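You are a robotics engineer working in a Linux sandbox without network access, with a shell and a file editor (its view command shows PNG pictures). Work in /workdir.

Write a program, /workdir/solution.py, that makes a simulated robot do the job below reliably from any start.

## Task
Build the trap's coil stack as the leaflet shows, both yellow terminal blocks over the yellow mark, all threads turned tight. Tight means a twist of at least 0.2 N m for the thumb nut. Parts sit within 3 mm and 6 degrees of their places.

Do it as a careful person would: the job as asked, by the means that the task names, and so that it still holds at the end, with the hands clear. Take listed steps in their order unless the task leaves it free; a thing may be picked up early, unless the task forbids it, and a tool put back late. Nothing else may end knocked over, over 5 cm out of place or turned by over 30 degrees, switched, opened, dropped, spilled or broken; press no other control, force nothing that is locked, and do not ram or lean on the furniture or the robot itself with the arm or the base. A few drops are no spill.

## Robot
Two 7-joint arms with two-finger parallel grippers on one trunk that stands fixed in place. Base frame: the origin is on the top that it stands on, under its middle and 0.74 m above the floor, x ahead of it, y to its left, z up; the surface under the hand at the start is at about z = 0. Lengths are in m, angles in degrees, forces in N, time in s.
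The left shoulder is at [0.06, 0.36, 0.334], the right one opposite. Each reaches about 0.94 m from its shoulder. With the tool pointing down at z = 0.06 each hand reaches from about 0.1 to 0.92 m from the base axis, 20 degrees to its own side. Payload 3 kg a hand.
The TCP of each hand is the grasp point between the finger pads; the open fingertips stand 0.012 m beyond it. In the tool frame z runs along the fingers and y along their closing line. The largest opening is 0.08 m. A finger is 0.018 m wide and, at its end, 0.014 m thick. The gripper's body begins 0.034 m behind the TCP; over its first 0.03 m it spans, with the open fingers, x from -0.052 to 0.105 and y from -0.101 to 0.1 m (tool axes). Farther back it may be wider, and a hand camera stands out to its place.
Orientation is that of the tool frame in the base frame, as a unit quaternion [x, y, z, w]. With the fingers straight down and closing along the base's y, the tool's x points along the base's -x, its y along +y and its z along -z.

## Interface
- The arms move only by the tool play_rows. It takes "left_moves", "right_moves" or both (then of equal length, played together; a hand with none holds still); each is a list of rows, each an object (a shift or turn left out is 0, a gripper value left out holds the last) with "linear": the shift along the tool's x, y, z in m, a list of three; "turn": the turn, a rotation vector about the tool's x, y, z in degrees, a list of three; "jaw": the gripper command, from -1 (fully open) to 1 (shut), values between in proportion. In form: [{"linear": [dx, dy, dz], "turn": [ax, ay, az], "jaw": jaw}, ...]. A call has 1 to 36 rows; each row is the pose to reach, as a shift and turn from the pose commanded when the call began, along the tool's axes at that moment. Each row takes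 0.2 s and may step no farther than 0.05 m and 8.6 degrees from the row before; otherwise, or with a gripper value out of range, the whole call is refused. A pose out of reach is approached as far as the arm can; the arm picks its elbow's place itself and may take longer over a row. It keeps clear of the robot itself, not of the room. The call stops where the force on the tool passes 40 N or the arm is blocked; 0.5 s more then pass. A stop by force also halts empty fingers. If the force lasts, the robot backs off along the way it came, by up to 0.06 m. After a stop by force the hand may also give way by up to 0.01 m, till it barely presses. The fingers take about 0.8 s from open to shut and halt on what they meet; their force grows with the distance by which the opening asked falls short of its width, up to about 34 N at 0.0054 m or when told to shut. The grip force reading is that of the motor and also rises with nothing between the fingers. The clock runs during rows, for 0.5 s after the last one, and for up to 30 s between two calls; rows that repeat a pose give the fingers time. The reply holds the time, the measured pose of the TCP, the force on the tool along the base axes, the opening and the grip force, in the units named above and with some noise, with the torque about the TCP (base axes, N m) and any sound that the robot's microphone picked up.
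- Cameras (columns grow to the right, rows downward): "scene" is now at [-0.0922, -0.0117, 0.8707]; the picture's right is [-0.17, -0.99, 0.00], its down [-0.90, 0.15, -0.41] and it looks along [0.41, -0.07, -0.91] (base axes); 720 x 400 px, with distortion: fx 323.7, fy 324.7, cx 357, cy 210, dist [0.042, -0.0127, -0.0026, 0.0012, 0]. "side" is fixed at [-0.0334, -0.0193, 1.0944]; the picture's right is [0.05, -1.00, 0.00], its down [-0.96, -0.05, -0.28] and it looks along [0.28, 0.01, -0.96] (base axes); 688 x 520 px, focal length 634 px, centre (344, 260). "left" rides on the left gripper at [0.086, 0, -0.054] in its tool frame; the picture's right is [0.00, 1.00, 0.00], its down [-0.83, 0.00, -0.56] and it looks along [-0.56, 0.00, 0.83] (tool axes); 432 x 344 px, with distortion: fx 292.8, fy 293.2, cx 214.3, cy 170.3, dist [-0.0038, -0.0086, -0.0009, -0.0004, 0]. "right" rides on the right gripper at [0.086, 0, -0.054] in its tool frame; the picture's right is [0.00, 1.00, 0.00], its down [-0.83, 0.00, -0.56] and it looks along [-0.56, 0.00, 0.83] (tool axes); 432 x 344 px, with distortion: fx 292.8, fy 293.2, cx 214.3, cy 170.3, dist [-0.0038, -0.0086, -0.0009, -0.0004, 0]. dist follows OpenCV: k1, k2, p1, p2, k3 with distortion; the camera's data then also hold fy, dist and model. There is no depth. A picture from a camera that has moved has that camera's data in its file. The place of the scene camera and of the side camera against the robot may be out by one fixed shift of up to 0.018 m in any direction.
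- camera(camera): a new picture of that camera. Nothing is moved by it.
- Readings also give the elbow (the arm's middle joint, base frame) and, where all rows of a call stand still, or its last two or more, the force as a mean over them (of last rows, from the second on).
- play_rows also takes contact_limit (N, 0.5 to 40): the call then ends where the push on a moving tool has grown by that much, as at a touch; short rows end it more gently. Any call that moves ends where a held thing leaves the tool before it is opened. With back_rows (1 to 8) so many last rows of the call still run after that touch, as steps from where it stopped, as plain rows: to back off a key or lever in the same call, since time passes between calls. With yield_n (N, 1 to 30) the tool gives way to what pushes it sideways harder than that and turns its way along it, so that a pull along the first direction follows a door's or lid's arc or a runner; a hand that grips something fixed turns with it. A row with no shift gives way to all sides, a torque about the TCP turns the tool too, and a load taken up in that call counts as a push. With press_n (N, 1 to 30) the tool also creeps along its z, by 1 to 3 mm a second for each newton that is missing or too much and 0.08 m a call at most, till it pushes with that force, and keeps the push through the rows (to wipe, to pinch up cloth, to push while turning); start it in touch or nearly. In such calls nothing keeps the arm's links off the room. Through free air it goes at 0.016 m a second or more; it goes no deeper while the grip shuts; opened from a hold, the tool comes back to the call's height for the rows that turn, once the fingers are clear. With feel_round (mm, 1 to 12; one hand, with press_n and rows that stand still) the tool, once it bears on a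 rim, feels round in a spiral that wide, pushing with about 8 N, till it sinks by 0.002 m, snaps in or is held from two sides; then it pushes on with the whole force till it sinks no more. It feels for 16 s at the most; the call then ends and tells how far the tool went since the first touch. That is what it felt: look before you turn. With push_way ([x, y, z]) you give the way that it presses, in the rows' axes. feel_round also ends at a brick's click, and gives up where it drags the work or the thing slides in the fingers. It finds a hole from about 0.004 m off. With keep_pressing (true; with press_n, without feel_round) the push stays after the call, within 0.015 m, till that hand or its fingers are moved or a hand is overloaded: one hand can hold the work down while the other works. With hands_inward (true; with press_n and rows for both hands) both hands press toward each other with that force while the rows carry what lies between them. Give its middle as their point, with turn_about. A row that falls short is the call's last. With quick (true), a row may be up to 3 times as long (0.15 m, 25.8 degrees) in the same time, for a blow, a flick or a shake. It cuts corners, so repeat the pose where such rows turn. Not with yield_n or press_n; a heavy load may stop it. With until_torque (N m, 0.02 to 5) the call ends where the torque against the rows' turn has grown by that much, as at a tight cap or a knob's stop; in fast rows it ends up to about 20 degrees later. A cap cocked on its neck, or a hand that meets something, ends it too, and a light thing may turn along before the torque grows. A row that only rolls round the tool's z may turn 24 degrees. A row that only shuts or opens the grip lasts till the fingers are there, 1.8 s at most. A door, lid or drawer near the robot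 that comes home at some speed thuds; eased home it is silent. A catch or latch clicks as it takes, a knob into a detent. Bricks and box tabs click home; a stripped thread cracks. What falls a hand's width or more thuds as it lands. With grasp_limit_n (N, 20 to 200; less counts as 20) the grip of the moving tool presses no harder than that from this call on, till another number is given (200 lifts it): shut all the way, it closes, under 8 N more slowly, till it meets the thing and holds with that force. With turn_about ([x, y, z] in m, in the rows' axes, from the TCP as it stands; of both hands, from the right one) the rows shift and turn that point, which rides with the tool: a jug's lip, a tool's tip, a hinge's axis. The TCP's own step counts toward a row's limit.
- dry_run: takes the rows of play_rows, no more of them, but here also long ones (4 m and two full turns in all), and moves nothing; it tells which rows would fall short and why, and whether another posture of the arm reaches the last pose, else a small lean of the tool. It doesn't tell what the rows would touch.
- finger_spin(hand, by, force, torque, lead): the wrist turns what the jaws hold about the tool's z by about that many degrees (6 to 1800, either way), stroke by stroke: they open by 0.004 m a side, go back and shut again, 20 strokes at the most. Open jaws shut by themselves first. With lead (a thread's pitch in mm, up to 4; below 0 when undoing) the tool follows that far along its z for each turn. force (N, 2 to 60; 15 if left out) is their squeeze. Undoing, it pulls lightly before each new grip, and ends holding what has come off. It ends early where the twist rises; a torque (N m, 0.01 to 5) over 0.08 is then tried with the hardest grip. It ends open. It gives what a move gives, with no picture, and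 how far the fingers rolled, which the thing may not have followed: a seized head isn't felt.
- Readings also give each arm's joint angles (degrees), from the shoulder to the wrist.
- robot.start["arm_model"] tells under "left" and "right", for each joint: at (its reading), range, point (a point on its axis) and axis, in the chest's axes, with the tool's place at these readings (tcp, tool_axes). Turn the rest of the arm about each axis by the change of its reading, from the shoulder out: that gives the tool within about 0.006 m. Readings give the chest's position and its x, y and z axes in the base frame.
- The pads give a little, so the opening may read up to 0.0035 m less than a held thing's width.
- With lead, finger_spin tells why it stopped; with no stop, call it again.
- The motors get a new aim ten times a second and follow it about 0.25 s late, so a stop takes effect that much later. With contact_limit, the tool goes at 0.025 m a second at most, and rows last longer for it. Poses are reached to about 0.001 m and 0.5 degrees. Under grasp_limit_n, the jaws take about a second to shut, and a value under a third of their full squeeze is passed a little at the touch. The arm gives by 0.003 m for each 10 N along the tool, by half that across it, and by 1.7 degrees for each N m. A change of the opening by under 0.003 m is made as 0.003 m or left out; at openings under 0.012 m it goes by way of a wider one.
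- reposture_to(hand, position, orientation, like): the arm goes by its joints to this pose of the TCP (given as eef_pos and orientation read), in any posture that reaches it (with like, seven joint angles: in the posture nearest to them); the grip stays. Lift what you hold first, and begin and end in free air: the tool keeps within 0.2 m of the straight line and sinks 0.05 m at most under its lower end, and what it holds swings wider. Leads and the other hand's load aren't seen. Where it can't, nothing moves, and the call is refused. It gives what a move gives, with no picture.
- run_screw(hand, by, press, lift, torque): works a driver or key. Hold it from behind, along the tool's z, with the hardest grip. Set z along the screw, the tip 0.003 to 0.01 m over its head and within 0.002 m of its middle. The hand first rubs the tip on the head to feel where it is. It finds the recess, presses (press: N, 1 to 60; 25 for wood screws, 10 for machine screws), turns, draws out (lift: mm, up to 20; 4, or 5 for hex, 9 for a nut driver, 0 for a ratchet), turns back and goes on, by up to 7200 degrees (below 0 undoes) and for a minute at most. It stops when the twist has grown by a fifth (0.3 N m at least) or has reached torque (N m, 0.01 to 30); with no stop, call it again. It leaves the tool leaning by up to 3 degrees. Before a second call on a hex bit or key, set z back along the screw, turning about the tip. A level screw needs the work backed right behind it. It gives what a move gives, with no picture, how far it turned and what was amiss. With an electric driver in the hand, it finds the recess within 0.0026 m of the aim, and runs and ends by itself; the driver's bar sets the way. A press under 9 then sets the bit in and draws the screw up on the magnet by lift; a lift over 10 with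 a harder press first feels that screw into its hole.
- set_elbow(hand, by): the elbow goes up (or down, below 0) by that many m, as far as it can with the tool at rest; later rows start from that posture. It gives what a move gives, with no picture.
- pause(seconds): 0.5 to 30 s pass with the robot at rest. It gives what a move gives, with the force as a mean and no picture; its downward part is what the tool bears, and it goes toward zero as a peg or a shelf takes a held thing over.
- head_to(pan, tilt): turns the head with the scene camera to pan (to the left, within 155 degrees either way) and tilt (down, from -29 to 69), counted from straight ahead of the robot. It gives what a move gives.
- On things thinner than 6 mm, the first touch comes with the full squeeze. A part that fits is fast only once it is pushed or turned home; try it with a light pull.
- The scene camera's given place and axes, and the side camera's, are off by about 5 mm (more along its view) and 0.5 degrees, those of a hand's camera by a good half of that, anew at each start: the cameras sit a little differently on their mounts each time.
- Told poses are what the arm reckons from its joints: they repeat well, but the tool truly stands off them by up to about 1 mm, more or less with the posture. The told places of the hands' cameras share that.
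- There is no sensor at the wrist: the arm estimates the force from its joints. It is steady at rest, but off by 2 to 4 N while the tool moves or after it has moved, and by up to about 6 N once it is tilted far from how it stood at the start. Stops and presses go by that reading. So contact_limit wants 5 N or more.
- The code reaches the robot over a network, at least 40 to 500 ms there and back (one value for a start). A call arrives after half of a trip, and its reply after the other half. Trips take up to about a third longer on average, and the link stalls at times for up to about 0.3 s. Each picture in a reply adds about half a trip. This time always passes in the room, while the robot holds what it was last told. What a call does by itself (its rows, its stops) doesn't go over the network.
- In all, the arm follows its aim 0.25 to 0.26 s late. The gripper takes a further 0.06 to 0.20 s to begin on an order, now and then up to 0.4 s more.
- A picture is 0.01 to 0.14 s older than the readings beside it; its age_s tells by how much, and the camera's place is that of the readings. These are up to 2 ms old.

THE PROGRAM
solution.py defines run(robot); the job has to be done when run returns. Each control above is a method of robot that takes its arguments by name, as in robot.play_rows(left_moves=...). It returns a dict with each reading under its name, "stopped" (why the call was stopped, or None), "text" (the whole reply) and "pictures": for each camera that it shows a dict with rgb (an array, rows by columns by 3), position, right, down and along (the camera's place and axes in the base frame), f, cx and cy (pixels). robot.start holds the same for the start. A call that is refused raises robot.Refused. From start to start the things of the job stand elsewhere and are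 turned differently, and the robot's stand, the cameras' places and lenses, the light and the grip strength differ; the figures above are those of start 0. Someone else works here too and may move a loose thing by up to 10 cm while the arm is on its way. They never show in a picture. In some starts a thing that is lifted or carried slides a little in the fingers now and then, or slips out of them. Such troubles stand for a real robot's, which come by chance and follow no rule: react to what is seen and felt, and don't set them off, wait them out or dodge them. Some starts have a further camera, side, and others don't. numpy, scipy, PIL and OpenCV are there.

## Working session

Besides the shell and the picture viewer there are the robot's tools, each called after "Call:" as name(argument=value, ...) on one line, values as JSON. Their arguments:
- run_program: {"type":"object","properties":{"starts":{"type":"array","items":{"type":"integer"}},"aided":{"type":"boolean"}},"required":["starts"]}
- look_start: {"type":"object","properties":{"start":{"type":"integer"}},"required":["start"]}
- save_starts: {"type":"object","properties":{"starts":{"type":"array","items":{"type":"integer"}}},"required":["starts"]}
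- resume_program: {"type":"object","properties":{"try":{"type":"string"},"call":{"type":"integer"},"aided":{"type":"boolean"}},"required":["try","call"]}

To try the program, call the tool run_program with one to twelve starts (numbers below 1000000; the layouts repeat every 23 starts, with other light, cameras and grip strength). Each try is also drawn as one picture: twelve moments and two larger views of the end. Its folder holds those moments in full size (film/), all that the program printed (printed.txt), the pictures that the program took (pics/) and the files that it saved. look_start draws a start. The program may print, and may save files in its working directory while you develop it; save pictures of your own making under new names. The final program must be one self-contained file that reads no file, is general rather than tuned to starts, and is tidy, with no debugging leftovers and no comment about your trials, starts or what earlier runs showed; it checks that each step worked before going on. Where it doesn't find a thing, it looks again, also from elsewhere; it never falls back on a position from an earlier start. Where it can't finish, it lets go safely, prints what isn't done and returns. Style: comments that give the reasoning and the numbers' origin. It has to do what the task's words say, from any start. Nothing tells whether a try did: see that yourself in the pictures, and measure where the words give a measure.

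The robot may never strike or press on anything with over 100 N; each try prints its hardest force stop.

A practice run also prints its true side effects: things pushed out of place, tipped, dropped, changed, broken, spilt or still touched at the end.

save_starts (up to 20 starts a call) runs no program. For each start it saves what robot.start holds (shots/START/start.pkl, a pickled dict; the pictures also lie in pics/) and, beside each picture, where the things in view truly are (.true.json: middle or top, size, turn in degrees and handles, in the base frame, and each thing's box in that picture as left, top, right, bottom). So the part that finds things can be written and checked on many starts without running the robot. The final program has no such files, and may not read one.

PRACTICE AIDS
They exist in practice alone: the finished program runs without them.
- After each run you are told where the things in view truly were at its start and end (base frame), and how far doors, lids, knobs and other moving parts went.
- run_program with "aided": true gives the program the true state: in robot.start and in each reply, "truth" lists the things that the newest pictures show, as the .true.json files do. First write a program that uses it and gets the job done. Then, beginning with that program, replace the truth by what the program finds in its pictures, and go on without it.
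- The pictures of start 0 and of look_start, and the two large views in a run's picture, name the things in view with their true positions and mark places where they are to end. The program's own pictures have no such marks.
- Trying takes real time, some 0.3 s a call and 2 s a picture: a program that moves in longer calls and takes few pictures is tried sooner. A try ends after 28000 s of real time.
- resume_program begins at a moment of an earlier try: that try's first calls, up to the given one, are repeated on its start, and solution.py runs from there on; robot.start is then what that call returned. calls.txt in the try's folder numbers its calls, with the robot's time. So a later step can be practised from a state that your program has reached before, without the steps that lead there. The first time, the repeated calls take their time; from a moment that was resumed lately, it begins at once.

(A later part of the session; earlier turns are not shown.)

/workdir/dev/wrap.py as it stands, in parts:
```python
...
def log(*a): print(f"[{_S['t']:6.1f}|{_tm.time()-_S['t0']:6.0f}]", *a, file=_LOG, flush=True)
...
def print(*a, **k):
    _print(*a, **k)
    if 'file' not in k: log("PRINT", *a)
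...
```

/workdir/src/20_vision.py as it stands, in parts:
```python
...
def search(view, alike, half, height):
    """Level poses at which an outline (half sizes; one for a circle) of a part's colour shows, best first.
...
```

Call:
run_program(starts=[695,702,703,704,705,706,707,708,709,710,711,712])

```text
start 695: the program ran to its end; ended at 1196 s after 296 calls; force stops 0; side effects: none; picture: runs/031_start695/film.png
truly, at the start (base frame, m): red coil middle [0.137, 0.026, 0.011], turned 108.0 degrees; blue coil middle [0.538, -0.402, 0.011], turned -103.0 degrees; cell cradle middle [0.465, 0.184, 0.008], turned -178.0 degrees; glass cell middle [0.235, 0.217, 0.011], turned 160.0 degrees; clamp plate middle [0.439, -0.233, 0.01], turned 120.0 degrees; spacer sleeve middle [0.334, 0.215, 0.014], turned 97.0 degrees; spacer sleeve middle [0.32, 0.303, 0.014], turned 124.0 degrees; spacer sleeve middle [0.164, 0.297, 0.014], turned -178.0 degrees; spacer sleeve middle [0.552, 0.357, 0.014], turned 55.0 degrees; thumb nut middle [0.127, -0.127, 0.008], turned 95.0 degrees; thumb nut middle [0.223, -0.092, 0.008], turned -128.0 degrees; thumb nut middle [0.24, -0.502, 0.008], turned 4.0 degrees; thumb nut middle [0.328, -0.37, 0.008], turned -134.0 degrees; leaflet middle [0.658, -0.004, 0.133], turned -88.0 degrees; ruler middle [0.7, 0.4, 0.002], turned -86.0 degrees
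truly, at the end (base frame, m): red coil middle [0.35, -0.05, 0.025], turned -90.0 degrees; blue coil middle [0.349, -0.05, 0.08], turned -90.0 degrees; cell cradle middle [0.35, -0.049, 0.044], turned -90.0 degrees; glass cell middle [0.35, -0.049, 0.052], turned 90.0 degrees; clamp plate middle [0.35, -0.049, 0.1], turned 90.0 degrees; spacer sleeve middle [0.386, -0.097, 0.055], turned 52.0 degrees; spacer sleeve middle [0.386, -0.003, 0.055], turned 110.0 degrees; spacer sleeve middle [0.314, -0.096, 0.055], turned -85.0 degrees; spacer sleeve middle [0.314, -0.003, 0.055], turned 102.0 degrees; thumb nut middle [0.314, -0.003, 0.103], turned 70.0 degrees; thumb nut middle [0.386, -0.003, 0.103], turned -111.0 degrees; thumb nut middle [0.314, -0.097, 0.103], turned -123.0 degrees; thumb nut middle [0.386, -0.097, 0.103], turned -99.0 degrees
Trying again: the spacer sleeve needs another grip.
Trying again: the spacer sleeve needs another grip.
Trying again: the spacer sleeve needs another grip.
The stack is built and its four nuts are tight.
end t=1196 real=2019

start 702: the program ran to its end; ended at 1215 s after 319 calls; force stops 0; side effects: none; picture: runs/031_start702/film.png
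truly, at the start (base frame, m): red coil middle [0.468, 0.365, 0.011], turned -57.0 degrees; blue coil middle [0.21, -0.167, 0.011], turned -106.0 degrees; cell cradle middle [0.652, 0.249, 0.008], turned 65.0 degrees; glass cell middle [0.55, 0.649, 0.011], turned 65.0 degrees; clamp plate middle [-0.107, -0.097, 0.01], turned 121.0 degrees; spacer sleeve middle [0.504, 0.128, 0.014], turned -57.0 degrees; spacer sleeve middle [0.51, 0.522, 0.014], turned -20.0 degrees; spacer sleeve middle [0.591, 0.401, 0.014], turned 24.0 degrees; spacer sleeve middle [0.69, 0.395, 0.014], turned -77.0 degrees; thumb nut middle [0.42, 0.035, 0.008], turned -76.0 degrees; thumb nut middle [0.128, -0.102, 0.008], turned -93.0 degrees; thumb nut middle [0.008, 0.163, 0.008], turned 44.0 degrees; thumb nut middle [0.179, 0.232, 0.008], turned -93.0 degrees; leaflet middle [0.493, -0.156, 0.133], turned -136.0 degrees
truly, at the end (base frame, m): red coil middle [0.353, 0.142, 0.025], turned -135.0 degrees; blue coil middle [0.353, 0.141, 0.08], turned -135.0 degrees; cell cradle middle [0.353, 0.141, 0.044], turned -135.0 degrees; glass cell middle [0.353, 0.141, 0.052], turned 46.0 degrees; clamp plate middle [0.353, 0.142, 0.1], turned 45.0 degrees; spacer sleeve middle [0.361, 0.2, 0.055], turned -158.0 degrees; spacer sleeve middle [0.345, 0.083, 0.055], turned -51.0 degrees; spacer sleeve middle [0.412, 0.149, 0.055], turned 9.0 degrees; spacer sleeve middle [0.295, 0.134, 0.055], turned 159.0 degrees; thumb nut middle [0.346, 0.083, 0.103], turned 64.0 degrees; thumb nut middle [0.412, 0.149, 0.103], turned -106.0 degrees; thumb nut middle [0.295, 0.134, 0.103], turned 76.0 degrees; thumb nut middle [0.361, 0.2, 0.103], turned -137.0 degrees
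Trying again: the red coil is not where it was.
Trying again: the spacer sleeve slipped out of the fingers.
The stack is built and its four nuts are tight.
end t=1215 real=1949

start 703: the program ran to its end; ended at 1272 s after 381 calls; force stops 0; side effects: none; picture: runs/031_start703/film.png
truly, at the start (base frame, m): red coil middle [0.099, 0.164, 0.011], turned 24.0 degrees; blue coil middle [0.477, -0.362, 0.011], turned -175.0 degrees; cell cradle middle [0.35, 0.193, 0.008], turned -99.0 degrees; glass cell middle [0.343, 0.362, 0.011], turned 53.0 degrees; clamp plate middle [0.133, -0.146, 0.01], turned 166.0 degrees; spacer sleeve middle [0.177, 0.48, 0.014], turned -56.0 degrees; spacer sleeve middle [0.23, 0.076, 0.014], turned 45.0 degrees; spacer sleeve middle [0.243, 0.006, 0.014], turned 13.0 degrees; spacer sleeve middle [0.514, 0.313, 0.014], turned 63.0 degrees; thumb nut middle [0.266, -0.263, 0.008], turned -142.0 degrees; thumb nut middle [0.337, -0.213, 0.008], turned -65.0 degrees; thumb nut middle [0.213, -0.333, 0.008], turned -68.0 degrees; thumb nut middle [0.346, -0.338, 0.008], turned -162.0 degrees; leaflet middle [0.58, -0.052, 0.133], turned -98.0 degrees; ruler middle [0.7, 0.4, 0.002], turned -86.0 degrees; tape measure middle [0.69, -0.58, 0.033], turned -70.0 degrees
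truly, at the end (base frame, m): red coil middle [0.35, -0.05, 0.025], turned -90.0 degrees; blue coil middle [0.35, -0.05, 0.08], turned -90.0 degrees; cell cradle middle [0.35, -0.049, 0.044], turned -90.0 degrees; glass cell middle [0.351, -0.049, 0.052], turned 90.0 degrees; clamp plate middle [0.349, -0.05, 0.1], turned -90.0 degrees; spacer sleeve middle [0.314, -0.097, 0.055], turned 167.0 degrees; spacer sleeve middle [0.386, -0.097, 0.055], turned 44.0 degrees; spacer sleeve middle [0.314, -0.003, 0.055], turned -53.0 degrees; spacer sleeve middle [0.387, -0.003, 0.055], turned 8.0 degrees; thumb nut middle [0.386, -0.003, 0.103], turned -20.0 degrees; thumb nut middle [0.314, -0.003, 0.103], turned -56.0 degrees; thumb nut middle [0.314, -0.097, 0.103], turned -106.0 degrees; thumb nut middle [0.386, -0.097, 0.103], turned 131.0 degrees
Trying again: the jaws shut to 0 mm, which is not a spacer sleeve.
Trying again: the spacer sleeve needs another grip.
Trying again: the blue coil slipped out of the fingers.
Trying again: the thumb nut slipped out of the fingers.
Trying again: the left arm fell short of its aim.
Trying again: the thumb nut needs another grip.
Trying again: no way was found for the left arm.
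Trying again: no way was found for the left arm.
Trying again: no way was found for the left arm.
Trying again: no way was found for the left arm.
The stack is built and its four nuts are tight.
end t=1272 real=2063

start 704: the program ran to its end; ended at 1018 s after 274 calls; force stops 0; side effects: none; picture: runs/031_start704/film.png
truly, at the start (base frame, m): red coil middle [0.138, 0.167, 0.011], turned 170.0 degrees; blue coil middle [0.468, -0.22, 0.011], turned -83.0 degrees; cell cradle middle [0.39, 0.23, 0.008], turned -84.0 degrees; glass cell middle [0.417, 0.47, 0.011], turned 39.0 degrees; clamp plate middle [0.181, -0.083, 0.01], turned 173.0 degrees; spacer sleeve middle [0.335, 0.467, 0.014], turned 120.0 degrees; spacer sleeve middle [0.234, 0.238, 0.014], turned 177.0 degrees; spacer sleeve middle [0.231, 0.068, 0.014], turned -3.0 degrees; spacer sleeve middle [0.288, 0.235, 0.014], turned 85.0 degrees; thumb nut middle [0.307, -0.329, 0.008], turned 124.0 degrees; thumb nut middle [0.478, -0.031, 0.008], turned 29.0 degrees; thumb nut middle [0.415, -0.091, 0.008], turned 116.0 degrees; thumb nut middle [0.244, -0.324, 0.008], turned -24.0 degrees; leaflet middle [0.657, 0.113, 0.133], turned -89.0 degrees; tape measure middle [0.69, -0.48, 0.033], turned -70.0 degrees
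truly, at the end (base frame, m): red coil middle [0.351, 0.05, 0.025], turned -90.0 degrees; blue coil middle [0.35, 0.051, 0.08], turned -90.0 degrees; cell cradle middle [0.35, 0.049, 0.044], turned -90.0 degrees; glass cell middle [0.35, 0.049, 0.052], turned -90.0 degrees; clamp plate middle [0.35, 0.05, 0.1], turned -90.0 degrees; spacer sleeve middle [0.314, 0.003, 0.055], turned 94.0 degrees; spacer sleeve middle [0.314, 0.096, 0.055], turned 178.0 degrees; spacer sleeve middle [0.386, 0.097, 0.055], turned -17.0 degrees; spacer sleeve middle [0.385, 0.003, 0.055], turned 70.0 degrees; thumb nut middle [0.314, 0.097, 0.103], turned -115.0 degrees; thumb nut middle [0.386, 0.003, 0.103], turned -52.0 degrees; thumb nut middle [0.386, 0.097, 0.103], turned 179.0 degrees; thumb nut middle [0.314, 0.003, 0.103], turned 8.0 degrees
The stack is built and its four nuts are tight.
end t=1018 real=1687

start 705: the program ran to its end; ended at 1244 s after 331 calls; force stops 0; side effects: none; picture: runs/031_start705/film.png
truly, at the start (base frame, m): red coil middle [0.266, 0.568, 0.011], turned 133.0 degrees; blue coil middle [0.141, -0.013, 0.011], turned 7.0 degrees; cell cradle middle [0.432, 0.34, 0.008], turned 103.0 degrees; glass cell middle [0.417, 0.613, 0.011], turned 66.0 degrees; clamp plate middle [0.155, 0.189, 0.01], turned -123.0 degrees; spacer sleeve middle [0.206, 0.311, 0.014], turned -23.0 degrees; spacer sleeve middle [0.407, 0.499, 0.014], turned 11.0 degrees; spacer sleeve middle [0.328, 0.282, 0.014], turned -39.0 degrees; spacer sleeve middle [0.462, 0.477, 0.014], turned 0.0 degrees; thumb nut middle [0.517, -0.237, 0.008], turned -49.0 degrees; thumb nut middle [0.255, 0.005, 0.008], turned -97.0 degrees; thumb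 nut middle [0.269, -0.096, 0.008], turned -163.0 degrees; thumb nut middle [0.498, -0.037, 0.008], turned -81.0 degrees; leaflet middle [0.66, 0.085, 0.133], turned -89.0 degrees
truly, at the end (base frame, m): red coil middle [0.351, 0.151, 0.025], turned -90.0 degrees; blue coil middle [0.351, 0.149, 0.08], turned -90.0 degrees; cell cradle middle [0.349, 0.149, 0.044], turned 90.0 degrees; glass cell middle [0.349, 0.149, 0.052], turned -90.0 degrees; clamp plate middle [0.351, 0.149, 0.1], turned -90.0 degrees; spacer sleeve middle [0.386, 0.197, 0.055], turned -52.0 degrees; spacer sleeve middle [0.314, 0.103, 0.055], turned -123.0 degrees; spacer sleeve middle [0.386, 0.103, 0.055], turned -83.0 degrees; spacer sleeve middle [0.313, 0.197, 0.055], turned -114.0 degrees; thumb nut middle [0.386, 0.103, 0.103], turned 98.0 degrees; thumb nut middle [0.386, 0.197, 0.103], turned 151.0 degrees; thumb nut middle [0.314, 0.103, 0.103], turned 57.0 degrees; thumb nut middle [0.314, 0.197, 0.103], turned 12.0 degrees
Trying again: the red coil is not where it was.
Trying again: the glass cell cannot go on as it is held.
Trying again: the glass cell cannot go on as it is held.
The stack is built and its four nuts are tight.
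end t=1244 real=1961

start 706: the program ran to its end; ended at 1834 s after 600 calls; force stops 0; side effects: none; picture: runs/031_start706/film.png
truly, at the start (base frame, m): red coil middle [0.132, -0.164, 0.011], turned 138.0 degrees; blue coil middle [0.196, -0.465, 0.011], turned -33.0 degrees; cell cradle middle [0.413, 0.04, 0.008], turned 127.0 degrees; glass cell middle [0.166, 0.257, 0.011], turned -20.0 degrees; clamp plate middle [0.459, -0.567, 0.01], turned 146.0 degrees; spacer sleeve middle [0.486, 0.27, 0.014], turned -132.0 degrees; spacer sleeve middle [0.241, 0.362, 0.014], turned 56.0 degrees; spacer sleeve middle [0.278, 0.04, 0.014], turned 83.0 degrees; spacer sleeve middle [0.207, -0.007, 0.014], turned -132.0 degrees; thumb nut middle [0.284, -0.289, 0.008], turned -69.0 degrees; thumb nut middle [0.482, -0.419, 0.008], turned 80.0 degrees; thumb nut middle [0.334, -0.349, 0.008], turned -128.0 degrees; leaflet middle [0.609, -0.092, 0.133], turned -91.0 degrees; ruler middle [0.7, 0.3, 0.002], turned -86.0 degrees
truly, at the end (base frame, m): red coil middle [0.349, -0.15, 0.025], turned -90.0 degrees; blue coil middle [0.35, -0.15, 0.08], turned -91.0 degrees; cell cradle middle [0.35, -0.149, 0.044], turned 90.0 degrees; glass cell middle [0.35, -0.15, 0.052], turned -90.0 degrees; clamp plate middle [0.351, -0.151, 0.1], turned -90.0 degrees; spacer sleeve middle [0.386, -0.197, 0.055], turned -102.0 degrees; spacer sleeve middle [0.314, -0.197, 0.055], turned 116.0 degrees; spacer sleeve middle [0.386, -0.103, 0.055], turned 68.0 degrees; spacer sleeve middle [0.315, -0.103, 0.055], turned -177.0 degrees; thumb nut middle [0.386, -0.103, 0.103], turned -121.0 degrees; thumb nut middle [0.314, -0.197, 0.103],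 turned 129.0 degrees; thumb nut middle [0.386, -0.197, 0.103], turned 86.0 degrees; thumb nut middle [0.314, -0.103, 0.103], turned 179.0 degrees
Looking from elsewhere: no way was found for the left arm.
Looking from elsewhere: no way was found for the right arm.
Trying again: no way was found for the right arm.
Trying again: no way was found for the right arm.
Trying again: the fingers met something over the blue coil.
Trying again: the fingers met something over the blue coil.
Trying again: the blue coil needs another grip.
Trying again: neither arm can reach the blue coil.
Trying again: no way was found for the right arm.
Trying again: no way was found for the right arm.
Trying again: the fingers met something over the blue coil.
Trying again: the fingers met something over the blue coil.
Trying again: the blue coil needs another grip.
Trying again: neither arm can reach the blue coil.
Trying again: no way was found for the right arm.
Trying again: no way was found for the right arm.
The stack is built and its four nuts are tight.
end t=1834 real=2556

start 707: the program ran to its end; ended at 1077 s after 284 calls; force stops 0; side effects: none; picture: runs/031_start707/film.png
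truly, at the start (base frame, m): red coil middle [0.163, -0.04, 0.011], turned -133.0 degrees; blue coil middle [0.4, -0.15, 0.011], turned 67.0 degrees; cell cradle middle [0.337, 0.292, 0.008], turned 63.0 degrees; glass cell middle [0.361, 0.536, 0.011], turned 96.0 degrees; clamp plate middle [0.42, -0.311, 0.01], turned -94.0 degrees; spacer sleeve middle [0.248, 0.416, 0.014], turned -178.0 degrees; spacer sleeve middle [0.519, 0.448, 0.014], turned -77.0 degrees; spacer sleeve middle [0.483, 0.381, 0.014], turned 44.0 degrees; spacer sleeve middle [0.183, 0.441, 0.014], turned -15.0 degrees; thumb nut middle [0.389, -0.489, 0.008], turned 51.0 degrees; thumb nut middle [0.214, -0.198, 0.008], turned 103.0 degrees; thumb nut middle [0.29, -0.108, 0.008], turned -100.0 degrees; thumb nut middle [0.204, -0.273, 0.008], turned 61.0 degrees; leaflet middle [0.644, 0.03, 0.133], turned -95.0 degrees; ruler middle [0.7, 0.5, 0.002], turned -86.0 degrees; tape measure middle [0.69, -0.48, 0.033], turned -70.0 degrees
truly, at the end (base frame, m): red coil middle [0.351, 0.051, 0.025], turned -90.0 degrees; blue coil middle [0.35, 0.05, 0.08], turned -90.0 degrees; cell cradle middle [0.35, 0.049, 0.044], turned 90.0 degrees; glass cell middle [0.351, 0.049, 0.052], turned -90.0 degrees; clamp plate middle [0.349, 0.051, 0.1], turned -90.0 degrees; spacer sleeve middle [0.314, 0.097, 0.055], turned -134.0 degrees; spacer sleeve middle [0.386, 0.097, 0.055], turned -105.0 degrees; spacer sleeve middle [0.386, 0.003, 0.055], turned 9.0 degrees; spacer sleeve middle [0.314, 0.003, 0.055], turned -114.0 degrees; thumb nut middle [0.386, 0.097, 0.103], turned 37.0 degrees; thumb nut middle [0.386, 0.003, 0.103], turned 119.0 degrees; thumb nut middle [0.314, 0.097, 0.103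], turned -117.0 degrees; thumb nut middle [0.314, 0.003, 0.103], turned 72.0 degrees
Trying again: the clamp plate is not where it was.
The stack is built and its four nuts are tight.
end t=1077 real=1769

start 708: the program ran to its end; ended at 1102 s after 300 calls; force stops 0; side effects: none; picture: runs/031_start708/film.png
truly, at the start (base frame, m): red coil middle [0.382, 0.058, 0.011], turned -12.0 degrees; blue coil middle [0.556, -0.498, 0.011], turned -103.0 degrees; cell cradle middle [0.508, 0.229, 0.008], turned 3.0 degrees; glass cell middle [0.106, 0.229, 0.011], turned 120.0 degrees; clamp plate middle [0.235, -0.323, 0.01], turned -58.0 degrees; spacer sleeve middle [0.391, 0.228, 0.014], turned 155.0 degrees; spacer sleeve middle [0.179, 0.026, 0.014], turned -159.0 degrees; spacer sleeve middle [0.258, 0.173, 0.014], turned -89.0 degrees; spacer sleeve middle [0.487, -0.013, 0.014], turned -66.0 degrees; thumb nut middle [0.48, -0.383, 0.008], turned -144.0 degrees; thumb nut middle [0.349, -0.476, 0.008], turned 65.0 degrees; thumb nut middle [0.186, -0.531, 0.008], turned 43.0 degrees; thumb nut middle [0.393, -0.383, 0.008], turned 1.0 degrees; leaflet middle [0.66, -0.132, 0.133], turned -91.0 degrees
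truly, at the end (base frame, m): red coil middle [0.349, -0.15, 0.025], turned -90.0 degrees; blue coil middle [0.349, -0.15, 0.08], turned -90.0 degrees; cell cradle middle [0.351, -0.149, 0.044], turned -90.0 degrees; glass cell middle [0.351, -0.149, 0.052], turned 90.0 degrees; clamp plate middle [0.351, -0.149, 0.1], turned -90.0 degrees; spacer sleeve middle [0.314, -0.197, 0.055], turned 170.0 degrees; spacer sleeve middle [0.314, -0.103, 0.055], turned -174.0 degrees; spacer sleeve middle [0.386, -0.197, 0.055], turned -80.0 degrees; spacer sleeve middle [0.386, -0.103, 0.055], turned -52.0 degrees; thumb nut middle [0.386, -0.197, 0.103], turned -91.0 degrees; thumb nut middle [0.386, -0.103, 0.103], turned 132.0 degrees; thumb nut middle [0.314, -0.197, 0.103], turned 169.0 degrees; thumb nut middle [0.314, -0.103, 0.103], turned 88.0 degrees
The stack is built and its four nuts are tight.
end t=1102 real=1872

start 709: the program ran to its end; ended at 1221 s after 348 calls; force stops 0; side effects: none; picture: runs/031_start709/film.png
truly, at the start (base frame, m): red coil middle [0.116, 0.176, 0.011], turned -7.0 degrees; blue coil middle [0.351, -0.205, 0.011], turned -108.0 degrees; cell cradle middle [0.416, 0.174, 0.008], turned -97.0 degrees; glass cell middle [0.381, 0.304, 0.011], turned -46.0 degrees; clamp plate middle [0.138, -0.062, 0.01], turned -104.0 degrees; spacer sleeve middle [0.26, 0.234, 0.014], turned 18.0 degrees; spacer sleeve middle [0.292, 0.305, 0.014], turned -74.0 degrees; spacer sleeve middle [0.333, 0.161, 0.014], turned -85.0 degrees; thumb nut middle [0.014, -0.103, 0.008], turned -81.0 degrees; thumb nut middle [0.4, -0.33, 0.008], turned -160.0 degrees; thumb nut middle [0.23, -0.398, 0.008], turned 58.0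 degrees; thumb nut middle [0.486, -0.292, 0.008], turned 179.0 degrees; leaflet middle [0.597, -0.016, 0.133], turned -91.0 degrees
truly, at the end (base frame, m): red coil middle [0.3, 0.0, 0.025], turned -90.0 degrees; blue coil middle [0.3, 0.0, 0.08], turned -90.0 degrees; cell cradle middle [0.3, 0.001, 0.044], turned -90.0 degrees; glass cell middle [0.301, 0.0, 0.052], turned 90.0 degrees; clamp plate middle [0.3, 0.001, 0.1], turned -90.0 degrees; spacer sleeve middle [0.336, -0.047, 0.055], turned 2.0 degrees; spacer sleeve middle [0.264, 0.047, 0.055], turned -127.0 degrees; spacer sleeve middle [0.265, -0.047, 0.055], turned -98.0 degrees; spacer sleeve middle [0.336, 0.047, 0.055], turned -86.0 degrees; thumb nut middle [0.336, 0.047, 0.103], turned -47.0 degrees; thumb nut middle [0.336, -0.047, 0.103], turned -120.0 degrees; thumb nut middle [0.264, -0.047, 0.103], turned 19.0 degrees; thumb nut middle [0.264, 0.047, 0.103], turned -161.0 degrees
Trying again: the jaws shut to 0 mm, which is not a spacer sleeve.
Trying again: the spacer sleeve is not where it was.
The stack is built and its four nuts are tight.
end t=1221 real=1940

start 710: the program ran to its end; ended at 1114 s after 295 calls; force stops 0; side effects: none; picture: runs/031_start710/film.png
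truly, at the start (base frame, m): red coil middle [0.152, 0.059, 0.011], turned -12.0 degrees; blue coil middle [0.411, -0.296, 0.011], turned -98.0 degrees; cell cradle middle [0.577, 0.27, 0.008], turned -64.0 degrees; glass cell middle [0.369, 0.113, 0.011], turned -69.0 degrees; clamp plate middle [0.132, -0.153, 0.01], turned 37.0 degrees; spacer sleeve middle [0.322, 0.179, 0.014], turned -135.0 degrees; spacer sleeve middle [0.447, 0.367, 0.014], turned 31.0 degrees; spacer sleeve middle [0.184, 0.184, 0.014], turned -115.0 degrees; spacer sleeve middle [0.45, 0.269, 0.014], turned -137.0 degrees; thumb nut middle [0.288, -0.436, 0.008], turned -72.0 degrees; thumb nut middle [0.495, -0.54, 0.008], turned -8.0 degrees; thumb nut middle [0.437, -0.446, 0.008], turned 41.0 degrees; thumb nut middle [0.26, -0.561, 0.008], turned -66.0 degrees; leaflet middle [0.6, -0.137, 0.133], turned -89.0 degrees; tape measure middle [0.69, -0.58, 0.033], turned -70.0 degrees
truly, at the end (base frame, m): red coil middle [0.351, -0.05, 0.025], turned -90.0 degrees; blue coil middle [0.35, -0.05, 0.08], turned -90.0 degrees; cell cradle middle [0.35, -0.05, 0.044], turned -90.0 degrees; glass cell middle [0.351, -0.05, 0.052], turned -90.0 degrees; clamp plate middle [0.35, -0.05, 0.1], turned 90.0 degrees; spacer sleeve middle [0.314, -0.003, 0.055], turned -134.0 degrees; spacer sleeve middle [0.386, -0.003, 0.055], turned -39.0 degrees; spacer sleeve middle [0.314, -0.096, 0.055], turned -173.0 degrees; spacer sleeve middle [0.386, -0.097, 0.055], turned 118.0 degrees; thumb nut middle [0.386, -0.003, 0.103], turned 99.0 degrees; thumb nut middle [0.386, -0.097, 0.103], turned 76.0 degrees; thumb nut middle [0.314, -0.003, 0.103], turned 154.0 degrees; thumb nut middle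 [0.314, -0.097, 0.103], turned 22.0 degrees
Trying again: the jaws shut to 0 mm, which is not a thumb nut.
The stack is built and its four nuts are tight.
end t=1114 real=1828

start 711: the program ran to its end; ended at 1058 s after 282 calls; force stops 0; side effects: none; picture: runs/031_start711/film.png
truly, at the start (base frame, m): red coil middle [0.306, 0.352, 0.011], turned 76.0 degrees; blue coil middle [0.164, 0.163, 0.011], turned 138.0 degrees; cell cradle middle [0.581, 0.436, 0.008], turned 127.0 degrees; glass cell middle [0.401, 0.661, 0.011], turned 18.0 degrees; clamp plate middle [0.281, -0.019, 0.01], turned -79.0 degrees; spacer sleeve middle [0.428, 0.525, 0.014], turned -91.0 degrees; spacer sleeve middle [0.449, 0.264, 0.014], turned -92.0 degrees; spacer sleeve middle [0.394, 0.379, 0.014], turned 1.0 degrees; spacer sleeve middle [0.248, 0.527, 0.014], turned 158.0 degrees; thumb nut middle [0.223, -0.24, 0.008], turned 158.0 degrees; thumb nut middle [0.498, -0.202, 0.008], turned 124.0 degrees; thumb nut middle [0.294, -0.256, 0.008], turned 0.0 degrees; thumb nut middle [0.239, -0.137, 0.008], turned 135.0 degrees; leaflet middle [0.613, 0.088, 0.133], turned -90.0 degrees
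truly, at the end (base frame, m): red coil middle [0.349, 0.15, 0.025], turned -90.0 degrees; blue coil middle [0.351, 0.15, 0.08], turned -90.0 degrees; cell cradle middle [0.35, 0.149, 0.044], turned 90.0 degrees; glass cell middle [0.351, 0.15, 0.052], turned -90.0 degrees; clamp plate middle [0.351, 0.15, 0.1], turned -90.0 degrees; spacer sleeve middle [0.386, 0.103, 0.055], turned -120.0 degrees; spacer sleeve middle [0.386, 0.197, 0.055], turned -78.0 degrees; spacer sleeve middle [0.314, 0.197, 0.055], turned -174.0 degrees; spacer sleeve middle [0.314, 0.103, 0.055], turned 97.0 degrees; thumb nut middle [0.314, 0.103, 0.103], turned 148.0 degrees; thumb nut middle [0.386, 0.103, 0.103], turned 133.0 degrees; thumb nut middle [0.386, 0.197, 0.103], turned 26.0 degrees; thumb nut middle [0.314, 0.197, 0.103], turned -166.0 degrees
The stack is built and its four nuts are tight.
end t=1058 real=1740

start 712: the program ran to its end; ended at 1141 s after 297 calls; force stops 0; side effects: none; picture: runs/031_start712/film.png
truly, at the start (base frame, m): red coil middle [0.224, 0.627, 0.011], turned -102.0 degrees; blue coil middle [0.451, -0.245, 0.011], turned 58.0 degrees; cell cradle middle [0.344, 0.368, 0.008], turned 15.0 degrees; glass cell middle [0.473, 0.501, 0.011], turned -88.0 degrees; clamp plate middle [0.138, 0.045, 0.01], turned -78.0 degrees; spacer sleeve middle [0.315, 0.523, 0.014], turned -148.0 degrees; spacer sleeve middle [0.36, 0.467, 0.014], turned 167.0 degrees; spacer sleeve middle [0.467, 0.182, 0.014], turned 62.0 degrees; spacer sleeve middle [0.196, 0.24, 0.014], turned 51.0 degrees; thumb nut middle [0.471, -0.027, 0.008], turned 177.0 degrees; thumb nut middle [0.102, -0.164, 0.008], turned 86.0 degrees;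 thumb nut middle [0.382, -0.054, 0.008], turned -44.0 degrees; thumb nut middle [0.366, 0.015, 0.008], turned 46.0 degrees; leaflet middle [0.642, 0.068, 0.133], turned -93.0 degrees
truly, at the end (base frame, m): red coil middle [0.351, 0.15, 0.025], turned -90.0 degrees; blue coil middle [0.35, 0.15, 0.08], turned -90.0 degrees; cell cradle middle [0.35, 0.149, 0.044], turned 90.0 degrees; glass cell middle [0.35, 0.15, 0.052], turned 89.0 degrees; clamp plate middle [0.351, 0.15, 0.1], turned -90.0 degrees; spacer sleeve middle [0.314, 0.103, 0.055], turned 153.0 degrees; spacer sleeve middle [0.314, 0.197, 0.055], turned 136.0 degrees; spacer sleeve middle [0.386, 0.103, 0.055], turned 62.0 degrees; spacer sleeve middle [0.387, 0.197, 0.055], turned 7.0 degrees; thumb nut middle [0.386, 0.197, 0.103], turned -172.0 degrees; thumb nut middle [0.314, 0.103, 0.103], turned 29.0 degrees; thumb nut middle [0.314, 0.197, 0.103], turned 50.0 degrees; thumb nut middle [0.386, 0.103, 0.103], turned 40.0 degrees
The stack is built and its four nuts are tight.
end t=1140 real=1817
```

```bash
cd /workdir; python - <<'EOF'
import re,glob,numpy as np
for f in sorted(glob.glob('runs/031_start*/log.txt')):
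    rows=[]
    for l in open(f):
        m=re.search(r'F=\[(.*?)\]',l)
        if m:
            v=np.linalg.norm(eval(m.group(1)))
            if v>17: rows.append((v,l.strip()[:170]))
    print(f, len(rows))
    for v,l in sorted(rows,reverse=True)[:2]: print('   ',round(v),l)
EOF
echo; grep -v "refine" runs/031_start706/log.txt | grep -B14 -A6 -m1 "fingers met" | cut -c1-230
```

```text
runs/031_start695/log.txt 0
runs/031_start702/log.txt 0
runs/031_start703/log.txt 0
runs/031_start704/log.txt 0
runs/031_start705/log.txt 0
runs/031_start706/log.txt 0
runs/031_start707/log.txt 0
runs/031_start708/log.txt 0
runs/031_start709/log.txt 0
runs/031_start710/log.txt 0
runs/031_start711/log.txt 0
runs/031_start712/log.txt 0

[ 471.0|   711] #213 repost l  p=[586.3  84.9 451.8] F=[0.5, -0.8, -0.3] gap=45.6/0.1 dq=2.0 q=[17.  9. 10. 89.  4. 87. 39.]  
[ 473.6|   713] #214 repost l  p=[ 232.5 -443.1  187.7] F=[3.8, -0.8, -1.6] gap=45.6/0.1 dq=2.6 q=[ 62.  66.  25.  43.   2.  68. 102.]  
[ 473.6|   714] #215 camera left
[ 473.6|   719]   note (5.2s) blue 195.3,-465.3,-33 m0.57; nut 333.6,-350.1,-0 m0.63; nut 223.7,-587.4,-0 m0.59
[ 473.6|   720]   choose_pick (0.4s) right blue coil at [ 195.3  -465.32] tilt 55  cost 8.00
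[ 473.6|   720]   route (0.0s) 3 postures
[ 483.6|   728] #216 repost l  p=[578.  215.5 443.8] F=[0.1, -1.7, 1.1] gap=45.6/0.1 dq=0.2 q=[ 12.   0.   5. 100.  -5.  87.  24.]  
[ 486.1|   730] #217 repost l  p=[294.8 359.4 628.9] F=[-0.8, -1.4, -0.7] gap=45.6/0.2 dq=0.1 q=[  0. -47.   0. 114.   0. 113.   0.]  
[ 488.7|   733] #218 repost r  p=[ 182.7 -498.6   82.5] F=[-0.6, 4.0, 0.2] gap=79.6/0.1 dq=2.6 q=[-35.   8. -37. 164.  38.  65.   2.]  
[ 488.7|   734] #219 camera right
[ 488.7|   738]   note (4.7s) blue 196.0,-465.0,-33 m0.54; nut 335.1,-348.6,-0 m0.65
[ 495.4|   744] #220 play_r r  p=[ 188.7 -482.6   51.7] F=[-1.0, 2.7, 0.9] gap=79.6/0.1   
[ 498.6|   747] #221 play_r r {'contact_limit': 7} p=[ 194.1 -468.5   23.3] F=[-2.2, 0.8, 0.7] gap=79.6/0.1   row 11: TOUCH
[ 499.8|   749] #222 play_r r {'contact_limit': 7} p=[ 194.6 -468.9   23.1] F=[-1.3, 2.3, 1.6] gap=79.6/0.1   row 1: TOUCH
[ 499.8|   749] PRINT Trying again: the fingers met something over the blue coil.
[ 501.3|   751] #223 play_r r  p=[ 184.1 -495.2   77.8] F=[-1.6, 3.9, -1.9] gap=79.6/0.0   
[ 504.0|   754] #224 repost r  p=[ 294.5 -360.   629. ] F=[-1.1, 1.8, 0.1] gap=79.6/0.2 dq=0.2 q=[  0. -47.   0. 114.   0. 113.   0.]  
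[ 504.0|   754]   route (0.0s) 3 postures
[ 507.1|   756] #225 repost l  p=[517.4  84.3 569.6] F=[-0.4, -1.6, 0.1] gap=45.6/0.1 dq=1.4 q=[22. -3.  9. 88.  1. 93. 39.]  
[ 509.3|   758] #226 repost l  p=[ 475.  -280.9  343. ] F=[0.6, -0.7, -1.0] gap=45.6/0.0 dq=1.7 q=[43. 40. 17. 62.  3. 74. 79.]  
[ 511.1|   760] #227 repost l  p=[ 232.5 -443.4  187.2] F=[3.0, 0.4, -2.1] gap=45.6/0.0 dq=2.4 q=[ 62.  66.  25.  43.   2.  68. 102.]  
```

```bash
cd /workdir; grep -n "PRINT\|choose_pick\|REFUSED" runs/031_start706/log.txt | sed -n '8,60p' | cut -c1-170
```

```text
230:[ 324.9|   534] REFUSED reposture_to it found no way there; nothing moved [ 47.  36.  15.  83. -14.  86. -43.] -> [ 69.  54.  26.  48. -21.  81. -92.]
232:[ 327.6|   536] REFUSED reposture_to it found no way there; nothing moved [ 57.  45.  21.  65. -18.  84. -67.] -> [ 69.  54.  26.  48. -21.  81. -92.]
234:[ 329.3|   538] REFUSED reposture_to it found no way there; nothing moved [ 62.  50.  25.  57. -21.  82. -79.] -> [ 69.  54.  26.  48. -21.  81. -92.]
237:[ 332.0|   540] REFUSED reposture_to it found no way there; nothing moved [ 44.  60.  28.  48. -22.  73. -92.] -> [ 69.  54.  26.  48. -21.  81. -92.]
239:[ 333.7|   542] REFUSED reposture_to it found no way there; nothing moved [ 56.  58.  30.  46. -24.  78. -91.] -> [ 69.  54.  26.  48. -21.  81. -92.]
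242:[ 336.2|   545] REFUSED reposture_to it found no way there; nothing moved [ 62.  51.  17.  50. -13.  78. -86.] -> [ 69.  54.  26.  48. -21.  81. -92.]
245:[ 337.8|   546] REFUSED reposture_to it found no way there; nothing moved [ 49.  53.  16.  41.  -9.  83. -91.] -> [ 69.  54.  26.  48. -21.  81. -92.]
246:[ 337.8|   546] PRINT Looking from elsewhere: no way was found for the left arm.
256:[ 351.8|   564] REFUSED reposture_to it found no way there; nothing moved [ 26.  14.  20.  96. -10.  95. -70.] -> [ 65.  41.  23.  71. -15.  71. -92.]
258:[ 353.9|   566] REFUSED reposture_to it found no way there; nothing moved [ 45.  28.  22.  83. -13.  83. -81.] -> [ 65.  41.  23.  71. -15.  71. -92.]
260:[ 355.5|   567] REFUSED reposture_to it found no way there; nothing moved [ 55.  35.  23.  76. -15.  78. -86.] -> [ 65.  41.  23.  71. -15.  71. -92.]
263:[ 357.9|   569] REFUSED reposture_to it found no way there; nothing moved [ 47.  37.  27.  71. -25.  62. -85.] -> [ 65.  41.  23.  71. -15.  71. -92.]
266:[ 360.1|   572] REFUSED reposture_to it found no way there; nothing moved [ 64.  45.   9.  57.   0.  74. -89.] -> [ 65.  41.  23.  71. -15.  71. -92.]
269:[ 361.9|   574] REFUSED reposture_to it found no way there; nothing moved [  57.   40.   24.   65.  -16.   87. -103.] -> [ 65.  41.  23.  71. -15.  71. -92.]
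270:[ 361.9|   574] PRINT Looking from elsewhere: no way was found for the right arm.
282:[ 378.0|   612]   choose_pick (0.5s) right blue coil at [ 194.84 -465.07] tilt -15  cost 14.82
287:[ 404.3|   634] REFUSED reposture_to it found no way there; nothing moved [-28. -19.  -6. 138. -74.  45.   6.] -> [ -56.    9.  -12.  163. -148.  -23.   12.]
289:[ 406.6|   636] REFUSED reposture_to it found no way there; nothing moved [ -38.   -5.  -12.  151. -111.   11.    9.] -> [ -56.    9.  -12.  163. -148.  -23.   12.]
291:[ 408.5|   638] REFUSED reposture_to it found no way there; nothing moved [ -43.    2.  -16.  156. -132.   -6.   14.] -> [ -56.    9.  -12.  163. -148.  -23.   12.]
294:[ 410.4|   640] REFUSED reposture_to it found no way there; nothing moved [ -53.   17.  -20.  152. -152.  -30.    7.] -> [ -56.    9.  -12.  163. -148.  -23.   12.]
297:[ 412.3|   642] REFUSED reposture_to it found no way there; nothing moved [ -53.   -2.  -26.  156. -153.  -30.   18.] -> [ -56.    9.  -12.  163. -148.  -23.   12.]
300:[ 414.4|   645] REFUSED reposture_to it found no way there; nothing moved [ -79.  -12.   -9.  135. -160.  -26.   22.] -> [ -56.    9.  -12.  163. -148.  -23.   12.]
302:[ 416.9|   647] REFUSED reposture_to it found no way there; nothing moved [ -72.   -2.   -6.  149. -154.  -24.   16.] -> [ -56.    9.  -12.  163. -148.  -23.   12.]
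303:[ 416.9|   647] PRINT Trying again: no way was found for the right arm.
313:[ 430.4|   671]   choose_pick (0.6s) right blue coil at [ 195.26 -465.29] tilt 15  cost 15.37
320:[ 450.4|   689] REFUSED reposture_to it found no way there; nothing moved [-92.   7.  57. 151. 111.  12. -63.] -> [-128.   26.   81.  163.  148.  -23.  -85.]
322:[ 452.3|   691] REFUSED reposture_to it found no way there; nothing moved [-110.   15.   70.  158.  126.   -4.  -69.] -> [-128.   26.   81.  163.  148.  -23.  -85.]
324:[ 453.9|   693] REFUSED reposture_to it found no way there; nothing moved [-121.   21.   79.  162.  130.  -14.  -68.] -> [-128.   26.   81.  163.  148.  -23.  -85.]
327:[ 455.7|   695] REFUSED reposture_to it found no way there; nothing moved [-139.   16.   67.  150.  125.  -15.  -85.] -> [-128.   26.   81.  163.  148.  -23.  -85.]
329:[ 457.4|   697] REFUSED reposture_to it found no way there; nothing moved [-133.   21.   74.  156.  136.  -19.  -84.] -> [-128.   26.   81.  163.  148.  -23.  -85.]
332:[ 459.3|   699] REFUSED reposture_to it found no way there; nothing moved [-128.   20.   94.  151.  137.  -25.  -86.] -> [-128.   26.   81.  163.  148.  -23.  -85.]
335:[ 461.1|   700] REFUSED reposture_to it found no way there; nothing moved [-140.   21.   90.  151.  139.  -28.  -88.] -> [-128.   26.   81.  163.  148.  -23.  -85.]
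336:[ 461.1|   700] PRINT Trying again: no way was found for the right arm.
344:[ 473.6|   720]   choose_pick (0.4s) right blue coil at [ 195.3  -465.32] tilt 55  cost 8.00
354:[ 499.8|   749] PRINT Trying again: the fingers met something over the blue coil.
363:[ 511.1|   767]   choose_pick (0.4s) right blue coil at [ 195.37 -465.3 ] tilt 55  cost 14.28
374:[ 539.1|   798] PRINT Trying again: the fingers met something over the blue coil.
382:[ 548.8|   815]   choose_pick (0.3s) right blue coil at [ 194.48 -465.39] tilt -27  cost 15.04
392:[ 566.7|   851] PRINT Trying again: the blue coil needs another grip.
402:[ 598.1|   886] PRINT Trying again: neither arm can reach the blue coil.
406:[ 606.1|   898]   choose_pick (0.4s) right blue coil at [ 194.73 -465.79] tilt -15  cost 14.18
411:[ 620.2|   912] REFUSED reposture_to it found no way there; nothing moved [-27. -19.  -7. 138. -75.  44.   6.] -> [ -56.    9.  -12.  163. -148.  -23.   12.]
413:[ 622.4|   914] REFUSED reposture_to it found no way there; nothing moved [ -39.   -5.  -12.  151. -112.   11.    9.] -> [ -56.    9.  -12.  163. -148.  -23.   12.]
415:[ 624.2|   916] REFUSED reposture_to it found no way there; nothing moved [ -43.    2.  -16.  156. -133.   -6.   14.] -> [ -56.    9.  -12.  163. -148.  -23.   12.]
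418:[ 626.2|   918] REFUSED reposture_to it found no way there; nothing moved [ -35.    3.  -19.  157. -143.  -11.   33.] -> [ -56.    9.  -12.  163. -148.  -23.   12.]
420:[ 628.0|   920] REFUSED reposture_to it found no way there; nothing moved [ -42.    6.  -20.  160. -144.  -17.   20.] -> [ -56.    9.  -12.  163. -148.  -23.   12.]
423:[ 630.8|   923] REFUSED reposture_to it found no way there; nothing moved [ -68.   16.  -36.  151. -132.  -30.    7.] -> [ -56.    9.  -12.  163. -148.  -23.   12.]
425:[ 633.2|   925] REFUSED reposture_to it found no way there; nothing moved [ -57.   13.  -30.  157. -138.  -27.    7.] -> [ -56.    9.  -12.  163. -148.  -23.   12.]
428:[ 635.4|   927] REFUSED reposture_to it found no way there; nothing moved [ -31.   17.  -23.  143. -152.  -31.   21.] -> [ -56.    9.  -12.  163. -148.  -23.   12.]
430:[ 637.1|   929] REFUSED reposture_to it found no way there; nothing moved [ -38.   13.  -24.  154. -147.  -27.   13.] -> [ -56.    9.  -12.  163. -148.  -23.   12.]
431:[ 637.1|   929] PRINT Trying again: no way was found for the right arm.
440:[ 651.2|   948]   choose_pick (0.4s) right blue coil at [ 194.78 -465.64] tilt 15  cost 15.11
447:[ 669.3|   964] REFUSED reposture_to it found no way there; nothing moved [-91.   6.  56. 151. 111.  12. -63.] -> [-128.   26.   81.  163.  149.  -23.  -86.]
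```

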